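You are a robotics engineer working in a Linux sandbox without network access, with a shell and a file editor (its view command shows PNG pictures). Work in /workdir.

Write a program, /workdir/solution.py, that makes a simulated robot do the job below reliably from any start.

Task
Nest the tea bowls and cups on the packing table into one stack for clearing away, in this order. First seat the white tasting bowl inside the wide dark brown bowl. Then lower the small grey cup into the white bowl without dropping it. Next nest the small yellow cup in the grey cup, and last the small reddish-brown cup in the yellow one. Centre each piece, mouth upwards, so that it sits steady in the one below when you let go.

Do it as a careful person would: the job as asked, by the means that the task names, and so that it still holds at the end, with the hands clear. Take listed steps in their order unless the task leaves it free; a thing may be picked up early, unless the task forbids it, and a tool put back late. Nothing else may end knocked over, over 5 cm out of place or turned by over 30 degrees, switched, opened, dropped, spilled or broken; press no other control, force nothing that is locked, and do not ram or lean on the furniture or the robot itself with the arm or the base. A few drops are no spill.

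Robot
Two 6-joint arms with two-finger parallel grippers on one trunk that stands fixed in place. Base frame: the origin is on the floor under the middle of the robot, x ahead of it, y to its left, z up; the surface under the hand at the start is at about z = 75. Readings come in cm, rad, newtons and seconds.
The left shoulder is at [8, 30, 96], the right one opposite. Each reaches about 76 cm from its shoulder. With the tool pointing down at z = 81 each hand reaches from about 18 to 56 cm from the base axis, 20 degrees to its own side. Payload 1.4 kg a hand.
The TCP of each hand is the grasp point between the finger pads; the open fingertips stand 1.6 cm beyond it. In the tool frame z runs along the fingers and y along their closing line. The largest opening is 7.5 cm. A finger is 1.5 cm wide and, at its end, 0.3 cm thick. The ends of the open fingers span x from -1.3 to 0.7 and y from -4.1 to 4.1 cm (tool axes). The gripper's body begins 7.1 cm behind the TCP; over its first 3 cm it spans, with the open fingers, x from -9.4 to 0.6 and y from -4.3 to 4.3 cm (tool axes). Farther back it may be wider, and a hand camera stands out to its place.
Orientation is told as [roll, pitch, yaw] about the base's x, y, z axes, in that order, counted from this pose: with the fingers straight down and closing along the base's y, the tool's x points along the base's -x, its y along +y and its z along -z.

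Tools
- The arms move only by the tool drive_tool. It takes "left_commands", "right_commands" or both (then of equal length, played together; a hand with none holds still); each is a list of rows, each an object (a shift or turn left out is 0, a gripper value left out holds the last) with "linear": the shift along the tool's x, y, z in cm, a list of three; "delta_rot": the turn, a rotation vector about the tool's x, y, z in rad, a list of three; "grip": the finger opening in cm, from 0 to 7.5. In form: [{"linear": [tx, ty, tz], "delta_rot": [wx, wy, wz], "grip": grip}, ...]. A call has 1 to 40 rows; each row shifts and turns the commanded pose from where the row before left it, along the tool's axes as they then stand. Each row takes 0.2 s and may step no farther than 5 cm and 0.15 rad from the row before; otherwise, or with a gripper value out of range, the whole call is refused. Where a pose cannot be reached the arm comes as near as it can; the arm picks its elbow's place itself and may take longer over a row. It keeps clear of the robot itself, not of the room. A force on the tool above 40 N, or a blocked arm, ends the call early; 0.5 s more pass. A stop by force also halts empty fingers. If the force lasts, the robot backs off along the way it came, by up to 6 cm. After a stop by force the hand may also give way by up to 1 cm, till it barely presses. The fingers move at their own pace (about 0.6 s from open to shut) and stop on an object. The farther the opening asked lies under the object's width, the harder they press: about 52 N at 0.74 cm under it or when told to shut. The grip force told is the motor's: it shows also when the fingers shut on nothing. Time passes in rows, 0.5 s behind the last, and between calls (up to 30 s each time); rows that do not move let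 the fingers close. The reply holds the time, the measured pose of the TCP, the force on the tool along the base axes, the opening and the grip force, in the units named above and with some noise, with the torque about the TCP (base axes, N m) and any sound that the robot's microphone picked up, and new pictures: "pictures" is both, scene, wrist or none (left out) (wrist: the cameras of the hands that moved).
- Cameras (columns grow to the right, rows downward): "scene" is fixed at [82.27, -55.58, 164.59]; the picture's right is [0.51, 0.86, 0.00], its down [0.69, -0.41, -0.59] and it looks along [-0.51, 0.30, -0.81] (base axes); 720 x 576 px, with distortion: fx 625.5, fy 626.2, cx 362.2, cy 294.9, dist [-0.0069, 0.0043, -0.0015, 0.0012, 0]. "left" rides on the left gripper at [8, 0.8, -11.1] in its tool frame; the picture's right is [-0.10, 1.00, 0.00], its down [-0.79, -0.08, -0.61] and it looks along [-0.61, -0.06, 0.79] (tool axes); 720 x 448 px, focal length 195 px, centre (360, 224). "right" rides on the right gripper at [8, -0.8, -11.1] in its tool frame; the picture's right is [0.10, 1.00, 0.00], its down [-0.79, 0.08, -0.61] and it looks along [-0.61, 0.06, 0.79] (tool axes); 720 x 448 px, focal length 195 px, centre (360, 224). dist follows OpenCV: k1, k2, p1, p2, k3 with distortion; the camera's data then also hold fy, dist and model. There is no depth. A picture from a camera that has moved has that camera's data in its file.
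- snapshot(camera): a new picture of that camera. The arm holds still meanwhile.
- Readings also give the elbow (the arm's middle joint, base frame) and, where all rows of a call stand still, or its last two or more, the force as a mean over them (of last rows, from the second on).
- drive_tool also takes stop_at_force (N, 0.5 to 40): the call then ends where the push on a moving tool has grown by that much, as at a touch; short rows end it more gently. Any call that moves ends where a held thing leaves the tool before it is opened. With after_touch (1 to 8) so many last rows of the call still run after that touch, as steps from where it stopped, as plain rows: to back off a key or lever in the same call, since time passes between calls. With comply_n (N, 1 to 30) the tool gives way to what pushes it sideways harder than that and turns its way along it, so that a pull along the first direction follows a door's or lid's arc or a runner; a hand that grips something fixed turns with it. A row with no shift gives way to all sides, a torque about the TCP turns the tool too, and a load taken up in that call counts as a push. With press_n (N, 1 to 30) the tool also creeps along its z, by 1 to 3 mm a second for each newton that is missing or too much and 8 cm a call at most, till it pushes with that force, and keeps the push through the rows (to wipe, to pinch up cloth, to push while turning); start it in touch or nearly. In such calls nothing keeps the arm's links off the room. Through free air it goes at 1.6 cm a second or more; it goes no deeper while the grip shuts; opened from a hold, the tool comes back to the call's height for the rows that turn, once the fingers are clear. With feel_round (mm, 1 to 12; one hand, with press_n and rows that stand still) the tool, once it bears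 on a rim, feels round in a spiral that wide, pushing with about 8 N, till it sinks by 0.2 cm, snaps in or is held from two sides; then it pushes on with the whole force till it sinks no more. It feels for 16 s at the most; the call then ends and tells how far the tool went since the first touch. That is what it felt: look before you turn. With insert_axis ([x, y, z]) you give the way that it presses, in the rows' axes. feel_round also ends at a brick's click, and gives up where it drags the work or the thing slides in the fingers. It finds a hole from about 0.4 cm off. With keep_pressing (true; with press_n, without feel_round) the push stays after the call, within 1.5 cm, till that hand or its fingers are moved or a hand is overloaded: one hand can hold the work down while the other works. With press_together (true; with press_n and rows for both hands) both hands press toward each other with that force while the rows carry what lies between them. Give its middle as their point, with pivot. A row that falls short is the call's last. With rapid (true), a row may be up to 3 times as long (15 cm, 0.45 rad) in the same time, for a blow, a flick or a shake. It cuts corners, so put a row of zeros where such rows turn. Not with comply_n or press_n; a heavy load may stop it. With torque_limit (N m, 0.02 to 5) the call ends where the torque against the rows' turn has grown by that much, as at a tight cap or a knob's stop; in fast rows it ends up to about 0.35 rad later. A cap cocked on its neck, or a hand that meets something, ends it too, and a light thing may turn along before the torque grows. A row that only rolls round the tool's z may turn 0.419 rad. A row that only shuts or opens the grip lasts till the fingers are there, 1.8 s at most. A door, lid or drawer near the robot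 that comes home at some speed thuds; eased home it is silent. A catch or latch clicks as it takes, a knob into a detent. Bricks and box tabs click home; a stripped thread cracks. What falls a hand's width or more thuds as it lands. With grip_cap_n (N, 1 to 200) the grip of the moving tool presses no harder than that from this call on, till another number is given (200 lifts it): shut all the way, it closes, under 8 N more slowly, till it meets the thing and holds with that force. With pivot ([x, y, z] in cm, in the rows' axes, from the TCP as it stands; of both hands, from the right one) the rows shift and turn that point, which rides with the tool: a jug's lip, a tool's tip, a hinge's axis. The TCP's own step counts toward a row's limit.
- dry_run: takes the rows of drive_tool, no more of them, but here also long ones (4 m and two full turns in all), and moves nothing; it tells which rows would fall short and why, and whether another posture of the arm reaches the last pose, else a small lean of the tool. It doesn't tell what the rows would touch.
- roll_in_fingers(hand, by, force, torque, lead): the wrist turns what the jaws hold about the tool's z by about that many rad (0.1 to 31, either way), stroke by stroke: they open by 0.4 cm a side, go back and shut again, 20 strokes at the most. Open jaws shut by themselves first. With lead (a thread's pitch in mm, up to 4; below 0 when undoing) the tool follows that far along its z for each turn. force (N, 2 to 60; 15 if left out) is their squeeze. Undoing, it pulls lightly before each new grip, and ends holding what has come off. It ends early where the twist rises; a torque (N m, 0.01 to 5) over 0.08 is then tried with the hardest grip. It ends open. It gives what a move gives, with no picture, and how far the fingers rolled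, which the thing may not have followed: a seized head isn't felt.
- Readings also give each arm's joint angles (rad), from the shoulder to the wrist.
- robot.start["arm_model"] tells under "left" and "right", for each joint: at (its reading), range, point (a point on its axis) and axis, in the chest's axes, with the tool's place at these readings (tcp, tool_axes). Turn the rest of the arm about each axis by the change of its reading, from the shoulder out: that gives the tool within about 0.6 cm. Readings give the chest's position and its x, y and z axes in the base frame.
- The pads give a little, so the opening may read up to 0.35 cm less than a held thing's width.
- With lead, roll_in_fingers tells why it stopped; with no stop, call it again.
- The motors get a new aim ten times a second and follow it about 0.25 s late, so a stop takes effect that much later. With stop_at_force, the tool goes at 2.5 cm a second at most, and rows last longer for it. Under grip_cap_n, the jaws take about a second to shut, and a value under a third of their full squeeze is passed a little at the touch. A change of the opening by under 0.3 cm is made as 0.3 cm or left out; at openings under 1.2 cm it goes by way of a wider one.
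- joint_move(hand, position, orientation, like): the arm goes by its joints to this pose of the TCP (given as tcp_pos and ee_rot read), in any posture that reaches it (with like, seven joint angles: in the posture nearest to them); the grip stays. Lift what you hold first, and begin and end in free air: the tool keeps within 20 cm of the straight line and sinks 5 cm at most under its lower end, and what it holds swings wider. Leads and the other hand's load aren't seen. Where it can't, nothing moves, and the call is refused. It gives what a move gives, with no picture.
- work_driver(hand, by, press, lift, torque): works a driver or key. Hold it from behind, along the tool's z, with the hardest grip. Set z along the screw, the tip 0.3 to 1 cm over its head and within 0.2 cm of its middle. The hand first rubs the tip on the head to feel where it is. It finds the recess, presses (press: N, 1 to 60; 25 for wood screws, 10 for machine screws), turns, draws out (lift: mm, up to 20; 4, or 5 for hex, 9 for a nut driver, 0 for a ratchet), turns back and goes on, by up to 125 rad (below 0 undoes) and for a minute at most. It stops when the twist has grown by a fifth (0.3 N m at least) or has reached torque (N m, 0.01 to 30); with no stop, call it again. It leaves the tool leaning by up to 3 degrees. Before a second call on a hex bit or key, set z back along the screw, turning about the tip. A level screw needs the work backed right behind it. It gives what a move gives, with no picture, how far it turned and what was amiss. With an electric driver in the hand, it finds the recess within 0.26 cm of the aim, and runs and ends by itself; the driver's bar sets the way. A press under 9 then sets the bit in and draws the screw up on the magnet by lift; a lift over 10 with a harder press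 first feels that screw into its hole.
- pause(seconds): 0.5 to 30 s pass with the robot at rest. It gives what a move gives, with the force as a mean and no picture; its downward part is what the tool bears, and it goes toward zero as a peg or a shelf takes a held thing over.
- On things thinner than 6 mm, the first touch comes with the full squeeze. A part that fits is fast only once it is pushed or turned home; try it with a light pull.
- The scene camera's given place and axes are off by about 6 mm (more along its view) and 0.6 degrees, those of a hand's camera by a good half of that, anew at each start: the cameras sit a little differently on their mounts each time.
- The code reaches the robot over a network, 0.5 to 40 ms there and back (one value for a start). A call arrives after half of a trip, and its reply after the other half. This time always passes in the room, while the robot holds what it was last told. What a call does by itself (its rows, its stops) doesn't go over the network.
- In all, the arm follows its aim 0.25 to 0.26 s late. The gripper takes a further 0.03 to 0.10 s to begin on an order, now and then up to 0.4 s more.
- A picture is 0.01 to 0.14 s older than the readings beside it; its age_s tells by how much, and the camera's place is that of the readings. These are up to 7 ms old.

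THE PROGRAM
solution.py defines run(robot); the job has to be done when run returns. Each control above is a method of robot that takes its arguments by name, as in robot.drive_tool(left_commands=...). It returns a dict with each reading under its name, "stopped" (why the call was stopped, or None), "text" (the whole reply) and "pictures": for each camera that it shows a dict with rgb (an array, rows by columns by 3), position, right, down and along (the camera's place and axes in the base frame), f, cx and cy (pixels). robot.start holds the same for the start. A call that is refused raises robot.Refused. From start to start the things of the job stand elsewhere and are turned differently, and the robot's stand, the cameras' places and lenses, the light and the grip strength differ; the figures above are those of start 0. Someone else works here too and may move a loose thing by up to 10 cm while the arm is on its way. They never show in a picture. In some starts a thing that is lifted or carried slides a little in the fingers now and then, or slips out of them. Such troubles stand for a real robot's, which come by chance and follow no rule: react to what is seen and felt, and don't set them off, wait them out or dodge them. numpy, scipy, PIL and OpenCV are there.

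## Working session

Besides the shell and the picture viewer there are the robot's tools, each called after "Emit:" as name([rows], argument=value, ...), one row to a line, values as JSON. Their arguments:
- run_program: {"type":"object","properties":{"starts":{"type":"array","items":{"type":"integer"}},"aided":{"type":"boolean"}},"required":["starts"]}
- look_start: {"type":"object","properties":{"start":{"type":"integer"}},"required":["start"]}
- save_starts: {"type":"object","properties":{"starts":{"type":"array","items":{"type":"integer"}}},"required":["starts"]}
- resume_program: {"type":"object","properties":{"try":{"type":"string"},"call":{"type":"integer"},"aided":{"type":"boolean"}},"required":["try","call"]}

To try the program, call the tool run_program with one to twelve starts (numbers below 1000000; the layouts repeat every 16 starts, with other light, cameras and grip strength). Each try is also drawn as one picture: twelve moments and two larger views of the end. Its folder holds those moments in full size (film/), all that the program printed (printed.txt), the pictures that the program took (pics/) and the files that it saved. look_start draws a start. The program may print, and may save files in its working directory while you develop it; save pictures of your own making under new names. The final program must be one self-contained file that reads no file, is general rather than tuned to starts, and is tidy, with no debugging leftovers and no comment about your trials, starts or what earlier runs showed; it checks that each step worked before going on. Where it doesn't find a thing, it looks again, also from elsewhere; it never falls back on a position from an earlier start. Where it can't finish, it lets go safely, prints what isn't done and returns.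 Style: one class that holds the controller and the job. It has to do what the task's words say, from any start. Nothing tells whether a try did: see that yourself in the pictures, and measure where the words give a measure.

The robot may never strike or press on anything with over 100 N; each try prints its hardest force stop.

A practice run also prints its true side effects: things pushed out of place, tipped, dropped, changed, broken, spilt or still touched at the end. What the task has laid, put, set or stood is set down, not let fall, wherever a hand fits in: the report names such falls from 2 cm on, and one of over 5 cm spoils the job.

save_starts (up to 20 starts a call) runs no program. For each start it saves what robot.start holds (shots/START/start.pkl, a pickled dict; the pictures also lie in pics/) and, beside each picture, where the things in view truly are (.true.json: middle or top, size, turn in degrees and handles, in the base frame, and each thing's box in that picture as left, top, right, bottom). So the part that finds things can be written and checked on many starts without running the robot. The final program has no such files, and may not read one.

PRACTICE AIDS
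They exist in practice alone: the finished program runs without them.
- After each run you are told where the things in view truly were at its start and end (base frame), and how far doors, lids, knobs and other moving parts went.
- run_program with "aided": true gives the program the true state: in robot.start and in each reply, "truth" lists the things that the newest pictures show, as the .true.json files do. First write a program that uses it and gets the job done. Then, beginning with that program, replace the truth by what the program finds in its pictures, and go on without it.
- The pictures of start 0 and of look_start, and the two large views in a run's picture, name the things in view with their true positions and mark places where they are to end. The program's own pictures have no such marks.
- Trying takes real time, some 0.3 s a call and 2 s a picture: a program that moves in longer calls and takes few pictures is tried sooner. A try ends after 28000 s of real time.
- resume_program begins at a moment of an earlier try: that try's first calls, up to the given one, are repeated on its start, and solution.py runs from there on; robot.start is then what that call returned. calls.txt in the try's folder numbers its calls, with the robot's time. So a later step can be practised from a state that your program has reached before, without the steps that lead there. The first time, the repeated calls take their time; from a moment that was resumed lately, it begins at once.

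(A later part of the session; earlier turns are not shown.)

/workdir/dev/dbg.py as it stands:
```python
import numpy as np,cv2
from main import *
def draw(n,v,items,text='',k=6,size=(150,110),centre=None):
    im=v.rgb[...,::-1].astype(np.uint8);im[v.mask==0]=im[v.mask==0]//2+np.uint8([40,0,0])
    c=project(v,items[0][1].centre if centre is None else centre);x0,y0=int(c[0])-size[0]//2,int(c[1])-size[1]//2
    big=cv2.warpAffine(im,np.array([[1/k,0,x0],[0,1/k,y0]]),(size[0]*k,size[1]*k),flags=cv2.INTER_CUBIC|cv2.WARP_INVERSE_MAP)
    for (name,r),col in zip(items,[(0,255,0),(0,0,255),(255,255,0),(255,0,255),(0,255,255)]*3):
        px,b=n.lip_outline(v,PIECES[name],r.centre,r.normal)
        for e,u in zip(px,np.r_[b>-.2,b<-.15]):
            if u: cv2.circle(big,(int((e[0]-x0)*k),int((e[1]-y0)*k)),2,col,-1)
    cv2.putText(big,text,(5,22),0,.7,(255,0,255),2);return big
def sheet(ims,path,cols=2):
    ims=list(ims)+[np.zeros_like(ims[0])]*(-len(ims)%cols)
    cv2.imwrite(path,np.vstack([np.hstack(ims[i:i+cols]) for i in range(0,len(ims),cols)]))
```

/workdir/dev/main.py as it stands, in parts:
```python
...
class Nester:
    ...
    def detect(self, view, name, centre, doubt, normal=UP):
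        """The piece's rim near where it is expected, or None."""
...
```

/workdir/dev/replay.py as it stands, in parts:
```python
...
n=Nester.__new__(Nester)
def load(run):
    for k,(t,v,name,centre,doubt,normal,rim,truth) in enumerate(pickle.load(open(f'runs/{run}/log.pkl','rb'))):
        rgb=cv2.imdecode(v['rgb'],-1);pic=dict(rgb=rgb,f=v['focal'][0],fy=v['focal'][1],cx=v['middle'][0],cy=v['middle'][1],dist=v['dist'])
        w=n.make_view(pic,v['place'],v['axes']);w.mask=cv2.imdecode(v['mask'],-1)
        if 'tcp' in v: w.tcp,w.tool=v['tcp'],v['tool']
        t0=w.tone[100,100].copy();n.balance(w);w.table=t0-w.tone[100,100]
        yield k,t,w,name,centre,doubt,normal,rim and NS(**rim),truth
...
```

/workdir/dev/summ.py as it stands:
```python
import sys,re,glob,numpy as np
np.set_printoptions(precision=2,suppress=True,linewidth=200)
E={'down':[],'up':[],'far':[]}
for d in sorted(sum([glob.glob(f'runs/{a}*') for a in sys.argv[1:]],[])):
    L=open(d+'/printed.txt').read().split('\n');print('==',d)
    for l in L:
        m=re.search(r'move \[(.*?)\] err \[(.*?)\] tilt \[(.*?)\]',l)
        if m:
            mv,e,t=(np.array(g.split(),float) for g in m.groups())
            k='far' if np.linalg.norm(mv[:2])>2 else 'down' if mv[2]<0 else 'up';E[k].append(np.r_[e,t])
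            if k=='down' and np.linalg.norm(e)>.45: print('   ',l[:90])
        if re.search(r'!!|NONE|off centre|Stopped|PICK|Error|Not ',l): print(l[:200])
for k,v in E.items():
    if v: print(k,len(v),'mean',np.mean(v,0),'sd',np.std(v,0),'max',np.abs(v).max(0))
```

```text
truly, at the end (base frame, cm): tasting bowl middle [39.9, -35.9, 77.9], turned 59.0 degrees; slop bowl middle [40.0, -36.0, 78.1], turned -156.0 degrees; tea cup middle [40.1, -36.0, 77.8], turned 71.0 degrees; tea cup middle [40.1, -36.0, 79.7], turned 132.0 degrees; tea cup middle [40.1, -36.0, 81.7], turned 37.0 degrees; display turntable plug middle [37.0, 49.0, 85.0], turned 90.0 degrees; teapot lid middle [52.5, -17.0, 81.0], turned 122.0 degrees; tea jar middle [56.7, -31.3, 78.3], turned 90.0 degrees; teapot middle [51.9, -17.7, 77.8], turned 51.0 degrees; turntable plate middle [53.5, 37.0, 79.0], turned to -0.0 degrees (shut 0.0, open 360.0); tea cloth middle [41.9, 11.4, 75.1], its own corners [[48.0, -0.8, 75.1], [51.4, 20.6, 75.1], [36.4, 23.2, 75.1], [33.0, 1.8, 75.2]], 100% lying open; cork stopper middle [64.1, -33.3, 81.6], turned 90.0 degrees; display turntable middle [54.8, 37.0, 76.7], turned 90.0 degrees; tea caddy middle [64.1, -33.3, 78.2], turned 90.0 degrees; clay teapot lid middle [66.9, -26.2, 80.7], turned 90.0 degrees; teapot lid middle [60.2, -10.9, 81.2], turned 162.0 degrees
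truly, parts that move: turntable plate turns from 0 (shut) to 360 (open) degrees: -0 at the start, -0 to -0 on the way, -0 at the end; ink pad lid turns from 0 (shut) to 180 (open) degrees: 180 at the start, 180 to 180 on the way, 180 at the end; dial turns from 0 (shut) to 355 (open) degrees: 0 at the start, 0 to 0 on the way, 0 at the end
), ('slop ', [40.0, -36.0, 78.1], 0), ('tea c', [40.1, -36.0, 77.8], 0), ('tea c', [40.1, -36.0, 79.7], 2), ('tea c', [40.1, -36.0, 87.1], 1)]
   #29 see red [ 40.44 -35.8   88.14] d=[0.02 0.02 0.06] n=[1.5 1.1] q=0.91 seen=0.45 tool=[-0.4   0.02  0.53] sag=[-0.5 -1.7]
   #30 see yellow [ 40.34 -35.84  80.77] d=[ 0.07  0.03 -0.04] n=[-2.5 -1.3] q=0.79 seen=0.75 sag=[-0.5 -1.7]
  t=153.0 n=6 pt=[ 40.29 -35.71  85.14] lag=[0.11 0.13 0.55] lean=18 F=[-0.4  0.9  1.9] op=3.68
      move [-0.06  0.01 -2.99] err [-0.05  0.12 -0.  ] tilt [0.2 0. ] L [[-6, -15, 17, -17, -9, -7], [2, 9, 12, -17, 3, 2]]
   TRUE [('tasti', [39.9, -35.9, 77.9], 0), ('slop ', [40.0, -36.0, 78.1], 0), ('tea c', [40.1, -36.0, 77.8], 0), ('tea c', [40.1, -36.0, 79.7], 2), ('tea c', [40.0, -35.7, 84.1], 1)]
   #31 see red [ 40.32 -35.74  85.13] d=[ 0.01 -0.   -0.01] n=[0.2 0. ] q=0.85 seen=0.45 tool=[-0.41  0.02  0.55] sag=[-0.5 -1.7]
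   #32 see yellow [ 40.27 -35.99  80.75] d=[-0.07 -0.16 -0.01] n=[-2.5 -0.8] q=0.74 seen=0.62 sag=[-0.5 -1.7]
  t=155.3 n=6 pt=[ 40.23 -36.06  83.36] lag=[0.15 0.12 0.52] lean=18 F=[-0.6  1.1  1.7] op=3.68
      move [-0.03 -0.28 -1.75] err [-0.04 -0.06 -0.02] tilt [ 0. -0.] L [[-5, -15, 17, -17, -9, -7], [2, 9, 11, -17, 3, 2]]
  t=156.3 n=2 pt=[ 40.18 -36.03  83.06] lag=[0.1  0.15 0.52] lean=18 F=[-1.   0.7  1. ] op=3.68
  t=157.2 n=2 pt=[ 40.23 -36.07  82.85] lag=[0.15 0.11 0.61] lean=18 F=[0.9 0.3 1. ] op=3.68
  t=158.2 n=2 pt=[ 40.32 -36.04  82.66] lag=[0.24 0.14 0.72] lean=18 F=[1.3 0.2 3.3] op=3.68
  t=159.1 n=2 pt=[ 40.35 -36.06  82.63] lag=[0.27 0.12 0.99] lean=19 F=[0.2 0.5 5.1] op=3.68
  t=160.2 grip 1.6 -> 1.63 pt=[ 40.31 -36.1   81.13]
  t=162.4 n=8 pt=[ 39.98 -36.02  85.69] lag=[-0.29  0.07 -0.4 ] lean=17 F=[-3.4  0.6 -2.2] op=1.63
      move [0.   0.   4.87] err [-0.33  0.08 -0.31] tilt [-0.2 -0.3] L [[-5, -10, 11, -17, -9, -7], [3, 9, 11, -11, 6, 2]]
   TRUE [('tasti', [39.9, -35.9, 77.9], 0), ('slop ', [40.0, -36.0, 78.1], 0), ('tea c', [40.1, -36.0, 77.8], 0), ('tea c', [40.1, -36.0, 79.7], 2), ('tea c', [40.1, -36.0, 81.7], 1)]
   #33 see red [ 40.24 -35.94  82.92] d=[-0.12  0.12  0.29] n=[-0.7 -0.2] q=0.82 seen=0.86 sag=[-0.5 -1.7]
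reddish-brown cup in yellow cup: 0.1 cm off centre, +0.1 cm above its seat, tilted 1 degrees
  t=165.3 n=10 pt=[ 34.96 -32.03  96.15] lag=[-0.   -0.01 -0.32] lean=17 F=[-1.2 -0.8 -2.4] op=1.63
      move [-4.98  4.02 10.81] err [-0.04 -0.03 -0.35] tilt [0.4 0.2] L [[-5, -13, 6, -17, -9, -7], [2, 9, 11, -7, 6, 2]]
```

```bash
cd /workdir; python dev/summ.py 010 | grep -v "^PICK" | grep -vE "0\.[0-3] cm off centre, [+-]0\.[0-2] cm above its seat, tilted [0-3] " | cut -c1-170; for d in runs/010*; do echo $d $(grep -c PICK $d/printed.txt) $(grep -c PLACE $d/printed.txt); done
```

```text
== runs/010_start10
          move [-0.04 -0.18 -2.44] err [-0.3   0.03 -0.37] tilt [ 0.6 -0.3] L [[-3, -17, -13, 
== runs/010_start11
          move [ 0.24 -0.02 -1.78] err [-0.27  0.15 -0.44] tilt [ 0.5 -0.5] L [[-2, -20, -12, 
          move [ 0.06  0.1  -2.62] err [ 0.35 -0.04  0.74] tilt [-0.9 -0.1] L [[-2, -14, -6, 0
yellow cup in grey cup: 0.7 cm off centre, +0.0 cm above its seat, tilted 3 degrees
== runs/010_start12
          move [ 0.12 -0.   -6.31] err [ 0.28 -0.08  0.38] tilt [-0.9 -0.1] L [[-5, -13, -3, -
== runs/010_start13
          move [-1.38 -0.49 -6.45] err [-0.21 -0.05 -1.34] tilt [0.9 0.2] L [[-3, -12, -15, -1
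yellow cup in grey cup: 0.8 cm off centre, -0.1 cm above its seat, tilted 5 degrees
yellow cup in grey cup: 0.4 cm off centre, -0.1 cm above its seat, tilted 2 degrees
== runs/010_start14
== runs/010_start15
          move [-0.3   0.5  -6.52] err [ 0.05 -0.06 -0.52] tilt [ 0.1 -0.2] L [[-6, -11, -9, -
yellow cup in grey cup: 0.5 cm off centre, -0.1 cm above its seat, tilted 2 degrees
== runs/010_start17
          move [ 0.12 -0.21 -2.61] err [0.29 0.12 0.38] tilt [-1.  -0.2] L [[-2, -12, -8, -4, 
          move [-0.3  -0.23 -3.29] err [-0.2  -0.13 -0.42] tilt [ 0.9 -0.1] L [[-3, -15, -9, -
   #18 NONE white [ 41.03 -38.    80.36] (1.0, 0.15, 0.03) [(0.84, 0.0, 0.56), (0.84, 0.0, 0.56), (0.13, 0.05, 0.65), (0.84, 0.0, 0.56)]
== runs/010_start18
          move [-0.04  0.   -2.8 ] err [ 0.24 -0.1   0.48] tilt [-0.7 -0. ] L [[-3, -13, -5, -
          move [-0.63  0.97 -8.53] err [ 0.44 -0.2   0.68] tilt [-1.3  0.5] L [[-5, -13, 1, -1
   #26 NONE red [ 56.37 -45.92  76.67] (1.0, 0.2, 0.03) [(0.15, -0.33, 0.86), (0.27, -0.11, 0.86), (0.13, -0.38, 0.87), (0.28, -0.12, 0.85)]
          move [ 1.39 -0.2  -6.6 ] err [ 0.44 -0.06  0.87] tilt [-0.7  0.6] L [[-5, -12, 7, -1
          move [-0.46  0.19 -3.44] err [ 0.3  -0.21  0.58] tilt [-1.   0.3] L [[-5, -12, 7, -1
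== runs/010_start5
          move [-0.21  0.03 -2.55] err [-0.27 -0.04 -0.52] tilt [0.5 0.2] L [[-3, -15, -15, 0,
yellow cup in grey cup: 0.5 cm off centre, -0.1 cm above its seat, tilted 2 degrees
== runs/010_start6
   #1 NONE white [ 38.15 -14.    79.3 ] (1.0, 0.2, 0.02) [(0.15, -0.06, 0.85), (0.16, 0.01, 0.85), (0.12, -0.08, 0.82), (0.11, -0.05, 0.85)]
          move [-0.04 -0.86 -2.13] err [-0.25  0.04 -0.41] tilt [ 1.  -0.3] L [[-5, -17, -12, 
          move [ 0.15 -0.04 -2.52] err [ 0.2  -0.12  0.5 ] tilt [-0.5  0.1] L [[-3, -16, -14, 
== runs/010_start7
   #1 NONE white [38.99 -9.48 78.8 ] (1.0, 0.2, 0.02) [(0.09, -0.35, 0.83), (0.09, -0.38, 0.83), (0.11, -0.36, 0.83), (0.1, -0.37, 0.83)]
   #2 NONE white [38.99 -9.48 78.8 ] (5.0, 0.5, 0.02) [(0.08, -0.14, 1.0), (0.09, -0.12, 1.0), (0.11, -0.1, 1.0), (0.1, -0.1, 1.0)]
          move [ 0.53 -0.69 -2.65] err [-0.43  0.06 -0.36] tilt [ 1.  -0.3] L [[-3, -15, -10, 
          move [ 0.72 -0.6  -7.25] err [0.36 0.01 0.48] tilt [-1.  0.] L [[-3, -10, -5, -12, -
yellow cup in grey cup: 0.1 cm off centre, +0.0 cm above its seat, tilted 4 degrees
== runs/010_start9
          move [ 0.06  0.03 -2.79] err [ 0.3  -0.03  0.46] tilt [-0.4 -0.1] L [[-3, -14, -7, -
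          move [-1.21  0.71 -6.71] err [-0.04  0.03 -0.61] tilt [ 0.5 -0.1] L [[-3, -18, -2, -
   #26 NONE red [ 56.14 -45.53  78.24] (1.0, 0.2, 0.012) [(0.07, -1.4, 0.8), (0.13, -1.36, 0.84), (0.13, -1.36, 0.84), (0.14, -1.28, 0.8)]
   #27 NONE red [ 56.14 -45.53  78.24] (5.0, 0.5, 0.012) [(0.22, -0.68, 1.0), (0.17, -1.27, 1.0), (0.22, -0.65, 1.0), (0.17, -1.27, 1.0)]
          move [ 0.64 -0.14 -5.03] err [ 0.29 -0.11  0.56] tilt [-10.1   2. ] L [[-3, -22, -4,
down 253 mean [-0.01  0.   -0.02 -0.05  0.  ] sd [0.14 0.08 0.22 1.08 0.28] max [ 0.44  0.24  1.34 10.1   2.  ]
up 143 mean [-0.03  0.   -0.17  0.05  0.01] sd [0.18 0.09 0.46 0.8  0.26] max [0.5  0.28 1.85 5.9  1.1 ]
far 133 mean [ 0.01 -0.01  0.07 -0.08  0.03] sd [0.14 0.09 0.29 1.01 0.27] max [ 0.53  0.29  0.98 10.    2.1 ]
runs/010_start10 4 5
runs/010_start11 5 5
runs/010_start12 4 4
runs/010_start13 5 6
runs/010_start14 4 4
runs/010_start15 4 4
runs/010_start17 4 6
runs/010_start18 5 4
runs/010_start5 4 5
runs/010_start6 5 4
runs/010_start7 6 4
runs/010_start9 6 4
```

```bash
cd /workdir && f(){ sed -e 's/ L \[\[.*//' -e "s/('tasti', //; s/('slop ', //; s/('tea c', //g" runs/$1/printed.txt | awk "/$2/{p=1} p{print} /$3/{if(p)exit}" | cut -c1-175; }; f 010_start13 "PICK \('yellow" "0.8 cm off"; echo; f 010_start18 "PICK \('red" "grip 5.2"
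```

```text
PICK ('yellow',)
  t=91.7 n=10 pt=[ 40.63 -49.56  86.27] lag=[-0.02  0.2   0.31] lean=17 F=[ 1.7 -0.3 -0.1] op=1.64
      move [  1.02 -12.93  -0.56] err [ 0.02 -0.18  0.27] tilt [0.2 0.3]
   TRUE [[39.0, -36.1, 77.9], 0), [39.1, -36.1, 78.1], 0), [39.0, -36.2, 77.8], 0), [38.6, -51.4, 76.7], 0), [55.9, -44.7, 76.7], 0)]
   #20 see yellow [ 38.67 -52.09  78.27] d=[-1.94 -2.71  0.09] n=[0.1 0.1] q=0.87 seen=1.00 sag=[-4.1  2.3]
  t=94.5 n=7 pt=[ 38.88 -52.25  86.31] lag=[ 0.06  0.08 -0.12] lean=17 F=[ 5.4 -3.5  0.1] op=1.64
      move [-1.95 -2.52 -0.27] err [ 0.2  -0.17  0.31] tilt [-0.3  0.4]
  t=96.8 n=9 pt=[ 38.62 -52.13  79.66] lag=[ 0.11 -0.16  0.52] lean=17 F=[-0.4  1.8  1.5] op=1.64
      move [-0.2   0.17 -6.63] err [-0.07 -0.05 -0.03] tilt [0.  0.2]
   TRUE [[39.0, -36.1, 77.9], 0), [39.1, -36.1, 78.1], 0), [39.0, -36.2, 77.8], 0), [38.6, -51.4, 76.7], 0), [55.9, -44.7, 76.7], 0)]
   #21 see yellow [ 38.9  -52.31  78.28] d=[ 0.22 -0.23  0.02] n=[-0.  0.] q=0.63 seen=0.81 sag=[-4.   2.2]
  t=99.1 n=7 pt=[ 38.87 -52.29  77.15] lag=[ 0.14 -0.13  0.53] lean=17 F=[ 1.9 -0.6  1.3] op=1.64
      move [ 0.29 -0.18 -2.5 ] err [-0.03  0.03  0.  ] tilt [-0.  -0.1]
  t=104.6 grip 5.2 -> 3.67 pt=[ 38.89 -52.24  77.13]
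  t=107.6 n=12 pt=[ 39.08 -52.28  87.92] lag=[-0.12  0.22 -0.76] lean=17 F=[-0.1  1.  -2.6] op=3.67
      move [0.   0.   9.62] err [0.18 0.03 0.02] tilt [-0.2 -0. ]
PLACE ('yellow', 'grey')
  t=110.7 n=13 pt=[ 39.41 -36.56  88.12] lag=[-0.   -0.19 -0.18] lean=18 F=[ 4.3 -2.3  1. ] op=3.69
      move [ 0.17 15.91 -0.02] err [ 0.16 -0.19  0.22] tilt [-0.5  0.2]
   TRUE [[39.0, -36.1, 77.9], 0), [39.1, -36.1, 78.1], 0), [39.0, -36.2, 77.8], 0), [39.0, -36.5, 86.6], 1), [55.9, -44.7, 76.7], 0)]
   #22 see yellow [ 39.33 -36.51  88.18] d=[-0.01 -0.    0.1 ] n=[0.1 1.5] q=0.89 seen=0.44 tool=[-0.4  -0.    0.41] sag=[-4.   2.3]
   #23 see grey [ 39.29 -36.22  79.35] d=[ 0.04  0.15 -0.05] n=[-1.  -0.7] q=0.81 seen=0.84 sag=[-4.   2.3]
  t=113.5 n=8 pt=[ 39.08 -36.24  83.49] lag=[0.04 0.02 0.29] lean=17 F=[1.9 1.  1.3] op=3.71
      move [-0.07  0.28 -4.48] err [-0.22 -0.02 -0.24] tilt [ 0.6 -0.1]
   TRUE [[39.0, -36.1, 77.9], 0), [39.1, -36.1, 78.1], 0), [39.0, -36.2, 77.8], 0), [38.8, -36.0, 81.9], 1), [55.9, -44.7, 76.7], 0)]
   #24 see yellow [ 39.06 -36.22  83.52] d=[-0.03 -0.02  0.02] n=[-0.4 -0.3] q=0.82 seen=0.46 tool=[-0.41  0.01  0.38] sag=[-4.   2.3]
   #25 see grey [ 39.42 -35.26  79.37] d=[0.13 0.96 0.02] n=[-1. -1.] q=0.49 seen=0.53 sag=[-4.   2.3]
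  t=115.8 n=6 pt=[ 39.45 -35.21  82.19] lag=[ 0.16 -0.07  0.6 ] lean=16 F=[-0.4 -0.9  3.3] op=3.71
      move [ 0.35  0.96 -1.52] err [0.03 0.05 0.19] tilt [0.1 0.2]
  t=116.7 n=2 pt=[ 39.55 -35.32  81.68] lag=[ 0.26 -0.17  0.39] lean=16 F=[ 0.1 -0.9  1.3] op=3.71
  t=117.6 n=2 pt=[ 39.56 -35.38  81.6 ] lag=[ 0.27 -0.23  0.61] lean=16 F=[ 1.5 -0.8  2. ] op=3.71
  t=118.6 n=2 pt=[ 39.61 -35.39  81.55] lag=[ 0.32 -0.24  0.86] lean=17 F=[-0.7  0.   5.1] op=3.73
  t=119.5 n=2 pt=[ 39.66 -35.39  81.49] lag=[ 0.37 -0.24  1.1 ] lean=17 F=[ 0.7 -0.3  8. ] op=3.73
  t=120.6 grip 1.6 -> 1.62 pt=[ 39.47 -35.29  79.56]
  t=123.0 n=9 pt=[ 39.65 -35.33  86.18] lag=[-0.12 -0.07 -0.42] lean=17 F=[ 0.  -1.8 -1.1] op=1.62
      move [0.   0.   6.44] err [ 0.18 -0.03  0.18] tilt [-0.3  0.2]
   TRUE [[39.1, -36.0, 77.9], 0), [39.1, -36.1, 78.1], 0), [39.0, -36.0, 77.8], 0), [39.0, -35.9, 79.8], 5), [55.9, -44.7, 76.7], 0)]
   #26 see yellow [ 39.29 -36.02  81.33] d=[-0.37 -0.63 -0.16] n=[-1. -5.] q=0.88 seen=1.00 sag=[-4.   2.3]
yellow cup in grey cup: 0.8 cm off centre, -0.1 cm above its seat, tilted 5 degrees

PICK ('red',)
  t=121.6 n=13 pt=[ 56.99 -46.89  86.61] lag=[0.23 0.23 0.84] lean=17 F=[ 4.  -2.1  1.9] op=1.63
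      move [ 16.25 -10.9   -0.04] err [ 0.17 -0.16  0.61] tilt [-0.3  0.3]
   TRUE [[39.9, -35.9, 77.9], 0), [40.0, -36.0, 78.1], 0), [40.1, -36.0, 77.8], 0), [40.1, -36.0, 79.7], 2), [57.1, -46.3, 76.7], 0)]
   #25 see red [ 56.28 -45.92  76.67] d=[-0.54  0.81 -1.51] n=[ 0.5 -0. ] q=0.94 seen=1.00 sag=[-0.7 -1.2]
  t=125.3 n=11 pt=[ 56.81 -46.12  78.77] lag=[ 0.28 -0.38  1.05] lean=18 F=[-1.3 -1.8  2.3] op=1.63
      move [-0.63  0.97 -8.53] err [ 0.44 -0.2   0.68] tilt [-1.3  0.5]
   TRUE [[39.9, -35.9, 77.9], 0), [40.0, -36.0, 78.1], 0), [40.1, -36.0, 77.8], 0), [40.1, -36.0, 79.7], 2), [57.1, -46.3, 76.7], 0)]
   #26 NONE red [ 56.37 -45.92  76.67] (1.0, 0.2, 0.03) [(0.15, -0.33, 0.86), (0.27, -0.11, 0.86), (0.13, -0.38, 0.87), (0.28, -0.12, 0.85)]
PICK ('red',)
  t=128.2 n=9 pt=[ 57.32 -46.25  86.68] lag=[ 0.34 -0.08  0.75] lean=18 F=[-5.5  1.4  0.8] op=1.63
      move [0.   0.   7.23] err [ 0.5  -0.13  0.68] tilt [-1.3  0.4]
  t=129.7 n=5 pt=[ 56.22 -45.95  85.81] lag=[-0.33  0.01 -0.56] lean=17 F=[-6.5  1.6 -2.3] op=1.63
      move [-0.94  0.34 -0.68] err [-0.15 -0.03 -0.19] tilt [0.3 0.1]
   TRUE [[39.9, -35.9, 77.9], 0), [40.0, -36.0, 78.1], 0), [40.1, -36.0, 77.8], 0), [40.1, -36.0, 79.7], 2), [57.1, -46.3, 76.7], 0)]
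   #27 see red [ 57.64 -46.18  77.8 ] d=[ 1.26 -0.26  1.13] n=[-1.   1.2] q=0.95 seen=1.00 sag=[-0.5 -1.7]
  t=133.1 n=9 pt=[ 58.05 -46.21  80.09] lag=[ 0.26 -0.12  1.03] lean=19 F=[-1.8 -0.6  1.1] op=1.63
      move [ 1.39 -0.2  -6.6 ] err [ 0.44 -0.06  0.87] tilt [-0.7  0.6]
   TRUE [[39.9, -35.9, 77.9], 0), [40.0, -36.0, 78.1], 0), [40.1, -36.0, 77.8], 0), [40.1, -36.0, 79.7], 2), [57.1, -46.3, 76.7], 0)]
   #28 see red [ 57.57 -45.99  77.77] d=[-0.07  0.18 -0.02] n=[-0.7  1.2] q=0.88 seen=0.88 sag=[-0.5 -1.7]
  t=135.5 n=8 pt=[ 57.89 -46.23  77.22] lag=[ 0.21 -0.15  0.89] lean=19 F=[ 0.  -1.1  2. ] op=1.63
      move [-0.46  0.19 -3.44] err [ 0.3  -0.21  0.58] tilt [-1.   0.3]
  t=136.9 n=4 pt=[ 57.55 -46.03  76.72] lag=[ 0.05 -0.13  0.62] lean=18 F=[-7.   2.2 -0.1] op=1.63
      move [-0.3   0.21 -0.58] err [-0.03 -0.01  0.08] tilt [-0.   0.1]
  t=142.4 grip 5.2 -> 3.65 pt=[ 57.58 -46.01  76.7 ]
```

```bash
cd /workdir && f(){ sed -e 's/ L \[\[.*//' -e "s/('tasti', //; s/('slop ', //; s/('tea c', //g" runs/$1/printed.txt | awk "/$2/{p=1} p{print} /$3/{if(p)exit}" | cut -c1-175; }; f 010_start9 "PICK \('red" "PLACE"; echo; f 010_start11 "PLACE \('yellow" "0.7 cm off"; grep -B4 -A3 "NONE white" runs/010_start17/printed.txt | cut -c1-170
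```

```text
PICK ('red',)
  t=123.6 n=12 pt=[ 57.35 -46.24  86.37] lag=[0.19 0.21 0.4 ] lean=17 F=[-13.8   4.3  -2.7] op=1.63
      move [15.35 -6.8  -0.1 ] err [ 0.08 -0.03  0.37] tilt [-0.3  0. ]
   TRUE [[41.5, -39.4, 77.9], 0), [41.6, -39.7, 78.1], 0), [41.6, -39.3, 77.8], 0), [41.7, -39.3, 79.8], 2), [56.2, -45.1, 76.7], 0)]
   #25 see red [ 56.12 -45.55  78.24] d=[-1.15  0.66  0.06] n=[0.1 0.1] q=0.95 seen=1.00 sag=[0.8 2.4]
  t=127.1 n=10 pt=[ 56.1  -45.5   79.05] lag=[ 0.06 -0.13 -0.16] lean=16 F=[ 3.3 -1.1 -0.1] op=1.63
      move [-1.21  0.71 -6.71] err [-0.04  0.03 -0.61] tilt [ 0.5 -0.1]
   TRUE [[41.5, -39.4, 77.9], 0), [41.6, -39.7, 78.1], 0), [41.6, -39.3, 77.8], 0), [41.7, -39.3, 79.8], 2), [65.3, -42.0, 76.7], 0)]
   #26 NONE red [ 56.14 -45.53  78.24] (1.0, 0.2, 0.012) [(0.07, -1.4, 0.8), (0.13, -1.36, 0.84), (0.13, -1.36, 0.84), (0.14, -1.28, 0.8)]
PICK ('red',)
  t=129.9 n=10 pt=[ 56.09 -45.53  85.88] lag=[-0.12 -0.02 -1.08] lean=17 F=[-2.3  0.1 -1.8] op=1.63
      move [0.   0.   6.95] err [-0.01 -0.03 -0.12] tilt [ 0.2 -0.1]
  t=131.0 n=3 pt=[ 56.14 -45.61  86.03] lag=[-0.08 -0.08 -0.79] lean=17 F=[ 8.7 -2.9  0.4] op=1.63
      move [0.05 0.   0.12] err [ 0.   -0.08  0.03] tilt [-0.1  0.1]
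   TRUE [[41.5, -39.4, 77.9], 0), [41.6, -39.7, 78.1], 0), [41.6, -39.3, 77.8], 0), [41.7, -39.3, 79.8], 2), [65.3, -42.0, 76.7], 0)]
   #27 NONE red [ 56.14 -45.53  78.24] (5.0, 0.5, 0.012) [(0.22, -0.68, 1.0), (0.17, -1.27, 1.0), (0.22, -0.65, 1.0), (0.17, -1.27, 1.0)]
   #28 see red [ 65.2  -41.76  78.18] d= n=[1.4 0.8] q=0.94 seen=1.00 sag=[0.9 2.3]
PICK ('red',)
  t=135.9 n=9 pt=[ 64.97 -41.87  85.02] lag=[-0.12 -0.29 -0.54] lean=27 F=[ 8.2 -2.1  0.5] op=1.63
      move [ 9.05  3.85 -0.03] err [-0.22 -0.11 -0.98] tilt [-10.    2.1]
   TRUE [[41.5, -39.4, 77.9], 0), [41.6, -39.7, 78.1], 0), [41.6, -39.3, 77.8], 0), [41.7, -39.3, 79.8], 2), [65.3, -42.0, 76.7], 0)]
   #29 see red [ 65.61 -42.05  78.57] d=[ 0.42 -0.29  0.33] n=[0.  0.4] q=0.86 seen=1.00 sag=[0.9 2.3]
  t=139.5 n=8 pt=[ 65.9  -42.11  80.55] lag=[ 0.06 -0.17  0.46] lean=27 F=[-8.2  2.   0.1] op=1.63
      move [ 0.64 -0.14 -5.03] err [ 0.29 -0.11  0.56] tilt [-10.1   2. ]
   TRUE [[41.5, -39.4, 77.9], 0), [41.6, -39.7, 78.1], 0), [41.6, -39.3, 77.8], 0), [41.7, -39.3, 79.8], 2), [65.3, -42.0, 76.7], 0)]
   #30 see red [ 65.68 -42.02  78.47] d=[ 0.06 -0.02 -0.1 ] n=[0.4 0.3] q=0.90 seen=0.88 sag=[1.3 2.4]
  t=142.1 n=8 pt=[ 65.86 -42.03  77.74] lag=[ 0.14 -0.21  0.62] lean=26 F=[-4.4  0.8  0.8] op=1.63
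      move [-0.21  0.1  -3.22] err [ 0.16 -0.04  0.4 ] tilt [-9.  2.]
  t=144.0 n=4 pt=[ 65.76 -42.05  77.28] lag=[ 0.04 -0.08  0.33] lean=26 F=[-8.4  1.8  1.1] op=1.63
      move [-0.16  0.04 -0.4 ] err [ 0.06 -0.05 -0.06] tilt [-8.5  1.5]
  t=149.6 grip 5.2 -> 3.52 pt=[ 65.89 -42.1   77.39]
  t=152.8 n=12 pt=[ 65.96 -41.99  89.7 ] lag=[-0.01 -0.01  0.24] lean=32 F=[-6.   1.  -0.1] op=3.55
      move [0.   0.   9.43] err [0.26 0.01 1.8 ] tilt [-5.9  1.1]
PLACE ('red', 'yellow')

PLACE ('yellow', 'grey')
  t=109.9 n=14 pt=[ 40.58 -38.48  88.18] lag=[-0.1  -0.23 -0.21] lean=18 F=[ 5.8 -1.8 -1.1] op=3.82
      move [-6.07 17.48  0.17] err [ 0.09 -0.18  0.28] tilt [-0.4  0.2]
   TRUE [[40.1, -38.3, 77.9], 0), [40.1, -38.3, 78.1], 0), [40.3, -38.3, 77.8], 0), [40.3, -38.4, 86.7], 1), [55.2, -40.8, 76.7], 0)]
   #20 see yellow [ 40.61 -38.38  88.17] d=[-0.02  0.04 -0.02] n=[-0.1  1.4] q=0.92 seen=0.50 tool=[-0.31  0.04  0.66] sag=[-1.9  1.9]
   #21 see grey [ 40.48 -38.29  79.23] d=[-0.01  0.01 -0.04] n=[-0.9 -0.4] q=0.94 seen=0.86 sag=[-1.9  1.9]
  t=112.5 n=8 pt=[ 40.26 -38.37  83.24] lag=[ 0.04 -0.11  0.35] lean=17 F=[1.4 0.1 1.5] op=3.84
      move [-0.11  0.13 -4.55] err [-0.22 -0.08 -0.37] tilt [0.9 0.4]
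   TRUE [[40.1, -38.3, 77.9], 0), [40.1, -38.3, 78.1], 0), [40.3, -38.3, 77.8], 0), [40.0, -38.2, 81.8], 0), [55.2, -40.8, 76.7], 0)]
   #22 see yellow [ 40.24 -38.35  83.25] d=[-0.03  0.04  0.04] n=[-0.1  0.5] q=0.80 seen=0.51 tool=[-0.31  0.05  0.61] sag=[-1.9  1.9]
   #23 see grey [ 40.32 -37.44  79.25] d=[-0.16  0.85  0.02] n=[-0.8 -0.6] q=0.45 seen=0.58 sag=[-1.9  1.9]
  t=114.7 n=6 pt=[ 40.42 -37.53  81.76] lag=[ 0.19 -0.46  0.37] lean=16 F=[ 0.9 -1.4  1.6] op=3.86
      move [ 0.06  0.92 -1.4 ] err [ 0.1  -0.1  -0.12] tilt [-0.2 -0.1]
  t=115.7 n=2 pt=[ 40.44 -37.54  81.71] lag=[ 0.21 -0.47  0.62] lean=17 F=[ 0.1 -1.6  1.6] op=3.86
  t=116.6 n=2 pt=[ 40.52 -37.6   81.49] lag=[ 0.29 -0.53  0.7 ] lean=17 F=[ 0.6 -1.1  3. ] op=3.86
  t=117.5 n=2 pt=[ 40.6  -37.65  81.45] lag=[ 0.37 -0.58  0.95] lean=17 F=[-0.3 -1.2  4.8] op=3.86
  t=118.6 grip 1.6 -> 1.55 pt=[ 40.33 -37.49  79.94]
  t=121.0 n=9 pt=[ 40.44 -37.46  86.26] lag=[-0.24 -0.13 -0.46] lean=17 F=[-0.1 -0.8 -2.4] op=1.55
      move [0.   0.   6.06] err [0.11 0.03 0.26] tilt [-0.2  0.1]
   TRUE [[40.2, -38.2, 77.9], 0), [40.1, -38.3, 78.1], 0), [40.2, -38.2, 77.8], 0), [40.3, -38.1, 79.8], 2), [55.2, -40.8, 76.7], 0)]
   #24 see yellow [ 40.4  -38.16  81.32] d=[-0.2  -0.5  -0.12] n=[-2.9 -1.3] q=0.84 seen=1.00 sag=[-1.9  1.9]
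yellow cup in grey cup: 0.7 cm off centre, +0.0 cm above its seat, tilted 3 degrees
  t=79.4 n=5 pt=[ 40.9  -37.9   82.47] lag=[-0.   -0.11  0.36] lean=18 F=[-0.1  0.2  1.2] op=3.72
      move [ 0.25  0.03 -1.69] err [-0.13  0.1  -0.27] tilt [0.2 0. ] L [[-3, -15, -9, -9, -4, -6], [5, 13, 3, 4, 4, 5]]
   TRUE [('tasti', [41.0, -37.4, 77.9], 0), ('slop ', [41.3, -37.4, 78.1], 0), ('tea c', [40.5, -37.5, 80.6], 1), ('tea c', [42.6, -50.4, 76.7], 0), ('tea c', [55.8, -46.
   #17 see grey [ 40.9  -37.87  82.51] d=[-0.01  0.01  0.02] n=[-0.6  0.1] q=0.86 seen=0.45 tool=[-0.39  0.03  0.49] sag=[-1.5  5.1]
   #18 NONE white [ 41.03 -38.    80.36] (1.0, 0.15, 0.03) [(0.84, 0.0, 0.56), (0.84, 0.0, 0.56), (0.13, 0.05, 0.65), (0.84, 0.0, 0.56)]
PLACE ('grey', 'white')
  t=82.3 n=9 pt=[ 40.87 -37.9   87.92] lag=[-0.37  0.02 -0.73] lean=17 F=[-0.8 -0.1 -2.9] op=3.72
      move [0.  0.  5.4] err [-0.05 -0.01  0.02] tilt [0. 0.] L [[-3, -15, -10, -9, -4, -6], [5, 13, 3, 3, 4, 5]]
```

```bash
cd /workdir && cat > dev/show.py <<'E'
import sys
sys.path.insert(0,'dev')
from replay import *
ims=[]
for a in sys.argv[1:]:
    run,ks=a.split(':');ks=[int(k) for k in ks.split(',')]
    for k,t,w,name,centre,doubt,normal,old,truth in load(run):
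        if k not in ks: continue
        rim=n.detect(w,name,centre,doubt,normal)
        R=sorted(n.last_rims,key=lambda r:-r.rank)
        print(run,k,name,doubt)
        for r in R: print('   ',r.centre-centre,np.degrees(r.normal[:2]).round(1),f'm={r.match:.2f} q={r.quality:.2f} rank={r.rank:.2f} seen={r.seen:.2f} sur={r.surprise:.1f}')
        items=[(name,R[0]),(name,NS(centre=centre,normal=normal))]
        ims.append(draw(n,w,items,f'{run} {k} {name}',k=5,size=(140,110)))
sheet(ims,'tmp/s.png')
E
python dev/show.py 010_start13:25 010_start11:23 010_start18:25,27
```

```text
010_start13 25 grey (1.0, 0.15, 0.03)
    [0.13 0.96 0.02] [-1. -1.] m=0.50 q=0.49 rank=1.05 seen=0.53 sur=1.0
    [0.14 0.96 0.02] [-1.1 -1. ] m=0.47 q=0.47 rank=1.02 seen=0.53 sur=1.0
    [-0.39 -0.45  0.  ] [-0.8 -0.6] m=0.53 q=0.53 rank=1.02 seen=0.61 sur=0.4
    [-0.39 -0.42  0.  ] [-1.  -0.8] m=0.50 q=0.50 rank=1.00 seen=0.61 sur=0.3
    [-0.39 -0.42  0.  ] [-0.9 -0.7] m=0.46 q=0.45 rank=0.96 seen=0.61 sur=0.3
    [-0.14  0.76  0.01] [-1.  -0.9] m=0.37 q=0.36 rank=0.96 seen=0.60 sur=0.6
    [-0.06 -0.11 -0.02] [-1.1 -1. ] m=0.53 q=0.52 rank=0.93 seen=0.58 sur=0.1
010_start11 23 grey (1.0, 0.15, 0.03)
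    [-0.16  0.85  0.02] [-0.8 -0.6] m=0.46 q=0.45 rank=1.01 seen=0.58 sur=0.8
    [-0.16  0.85  0.01] [-0.8 -0.5] m=0.45 q=0.45 rank=1.01 seen=0.58 sur=0.8
    [-0.17  0.85  0.01] [-0.8 -0.5] m=0.44 q=0.44 rank=0.98 seen=0.58 sur=0.8
    [-0.06 -0.11 -0.01] [-0.8 -0.6] m=0.54 q=0.53 rank=0.94 seen=0.56 sur=0.0
    [-0.63 -0.41  0.01] [-0.8 -0.3] m=0.42 q=0.42 rank=0.85 seen=0.61 sur=0.6
    [-0.64 -0.41  0.01] [-0.8 -0.3] m=0.42 q=0.42 rank=0.85 seen=0.61 sur=0.6
    [-0.56 -0.71 -0.  ] [-0.9 -0.2] m=0.33 q=0.33 rank=0.78 seen=0.60 sur=0.8
010_start18 25 red (5.0, 0.5, 0.012)
    [-0.54  0.81 -1.51] [ 0.5 -0. ] m=0.95 q=0.94 rank=1.78 seen=1.00 sur=9.7
    [-0.54  0.81 -1.51] [ 0.5 -0. ] m=0.95 q=0.94 rank=1.78 seen=1.00 sur=9.7
    [-0.54  0.81 -1.51] [0.5 0. ] m=0.95 q=0.94 rank=1.78 seen=1.00 sur=9.7
    [-0.54  0.81 -1.51] [0.5 0. ] m=0.95 q=0.94 rank=1.78 seen=1.00 sur=9.7
    [-0.54  0.8  -1.52] [ 0.5 -0. ] m=0.95 q=0.94 rank=1.78 seen=1.00 sur=9.9
    [-0.54  0.8  -1.52] [0.5 0. ] m=0.94 q=0.94 rank=1.78 seen=1.00 sur=9.8
    [-1.93  0.98  0.28] [-0.1  0. ] m=0.40 q=0.14 rank=0.82 seen=1.00 sur=0.5
    [-1.94  0.98  0.3 ] [-0.1  0. ] m=0.39 q=0.12 rank=0.80 seen=1.00 sur=0.6
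    [-1.94  0.98  0.31] [-0.1  0. ] m=0.39 q=0.12 rank=0.80 seen=1.00 sur=0.6
    [-1.94  0.98  0.31] [-0.1  0. ] m=0.39 q=0.11 rank=0.79 seen=1.00 sur=0.6
    [-1.94  0.98  0.31] [-0.1  0. ] m=0.39 q=0.11 rank=0.79 seen=1.00 sur=0.6
    [-1.94  0.98  0.31] [-0.1  0. ] m=0.39 q=0.11 rank=0.79 seen=1.00 sur=0.6
    [-1.94  0.98  0.31] [-0.1  0. ] m=0.39 q=0.11 rank=0.79 seen=1.00 sur=0.6
    [-2.28  0.8   0.26] [-0.1  0. ] m=0.35 q=-0.05 rank=0.65 seen=1.00 sur=0.5
    [-2.43  0.89  0.53] [-0.1 -0. ] m=0.33 q=-0.07 rank=0.64 seen=1.00 sur=1.4
    [-2.31  0.81  0.27] [-0.1 -0. ] m=0.29 q=-0.11 rank=0.59 seen=1.00 sur=0.5
    [-2.95  2.67  0.  ] [ 0. -0.] m=0.14 q=-0.87 rank=-0.59 seen=1.00 sur=0.6
    [-3.68  0.48 -0.12] [-0. -0.] m=0.20 q=-1.01 rank=-0.68 seen=1.00 sur=0.6
    [-3.68  0.48 -0.12] [-0. -0.] m=0.20 q=-1.01 rank=-0.68 seen=1.00 sur=0.6
    [-3.48  2.32 -0.17] [ 0. -0.] m=0.16 q=-1.16 rank=-0.87 seen=1.00 sur=0.8
    [-4.25  0.59 -0.14] [ 0. -0.] m=0.18 q=-1.24 rank=-0.92 seen=1.00 sur=0.8
    [-4.24  0.58 -0.18] [ 0. -0.] m=0.17 q=-1.25 rank=-0.93 seen=1.00 sur=0.9
    [-4.23  0.52 -0.17] [0. 0.] m=0.15 q=-1.28 rank=-0.96 seen=1.00 sur=0.8
    [-4.23  0.5  -0.15] [0. 0.] m=0.15 q=-1.29 rank=-0.97 seen=1.00 sur=0.8
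010_start18 27 red (5.0, 0.5, 0.03)
    [ 1.26 -0.26  1.13] [-1.   1.2] m=0.95 q=0.95 rank=1.79 seen=1.00 sur=6.0
    [ 1.26 -0.26  1.13] [-1.   1.2] m=0.95 q=0.95 rank=1.79 seen=1.00 sur=6.0
    [ 1.26 -0.26  1.13] [-1.   1.2] m=0.95 q=0.95 rank=1.79 seen=1.00 sur=6.0
    [ 1.27 -0.26  1.13] [-1.   1.2] m=0.95 q=0.95 rank=1.79 seen=1.00 sur=6.0
    [ 1.27 -0.26  1.13] [-1.   1.2] m=0.95 q=0.95 rank=1.79 seen=1.00 sur=6.0
    [ 1.27 -0.26  1.13] [-1.   1.2] m=0.95 q=0.95 rank=1.79 seen=1.00 sur=6.0
    [ 1.26 -0.26  1.13] [-1.   1.2] m=0.95 q=0.95 rank=1.79 seen=1.00 sur=6.0
    [ 1.26 -0.26  1.13] [-1.   1.2] m=0.95 q=0.95 rank=1.79 seen=1.00 sur=6.0
    [ 1.27 -0.26  1.13] [-1.   1.2] m=0.95 q=0.95 rank=1.79 seen=1.00 sur=6.0
    [ 1.26 -0.26  1.13] [-1.   1.2] m=0.95 q=0.95 rank=1.79 seen=1.00 sur=6.0
    [ 1.26 -0.26  1.13] [-1.   1.2] m=0.95 q=0.94 rank=1.79 seen=1.00 sur=6.0
    [ 1.69 -0.23  0.35] [-0.1 -1.6] m=0.71 q=0.65 rank=1.45 seen=1.00 sur=1.5
    [ 1.7  -0.23  0.33] [-0.1 -1.4] m=0.71 q=0.65 rank=1.44 seen=1.00 sur=1.2
    [ 0.43 -1.44  0.08] [-0.3  0.1] m=0.20 q=-0.02 rank=0.29 seen=1.00 sur=0.1
    [ 0.43 -1.45  0.05] [-0.2  0. ] m=0.19 q=-0.04 rank=0.28 seen=1.00 sur=0.1
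    [-0.01 -0.92 -0.31] [0.6 0.1] m=0.28 q=-0.25 rank=0.07 seen=1.00 sur=0.6
    [-0.12 -1.32  0.1 ] [-0.2 -0.1] m=0.23 q=-0.28 rank=0.07 seen=1.00 sur=0.1
    [-0.1  -1.32  0.09] [-0.2 -0.2] m=0.22 q=-0.28 rank=0.07 seen=1.00 sur=0.1
    [-0.17 -1.3   0.14] [-0.2 -0.1] m=0.22 q=-0.32 rank=0.04 seen=1.00 sur=0.2
    [-0.33 -1.2   0.32] [-0.2  0.2] m=0.23 q=-0.40 rank=-0.04 seen=1.00 sur=0.5
    [-0.33 -1.21  0.31] [-0.2  0.1] m=0.23 q=-0.40 rank=-0.05 seen=1.00 sur=0.5
    [-0.33 -1.21  0.31] [-0.2  0.1] m=0.23 q=-0.40 rank=-0.05 seen=1.00 sur=0.5
    [-0.33 -1.21  0.31] [-0.2  0.1] m=0.23 q=-0.40 rank=-0.05 seen=1.00 sur=0.5
    [-0.33 -1.21  0.31] [-0.2  0.1] m=0.23 q=-0.40 rank=-0.05 seen=1.00 sur=0.5
```

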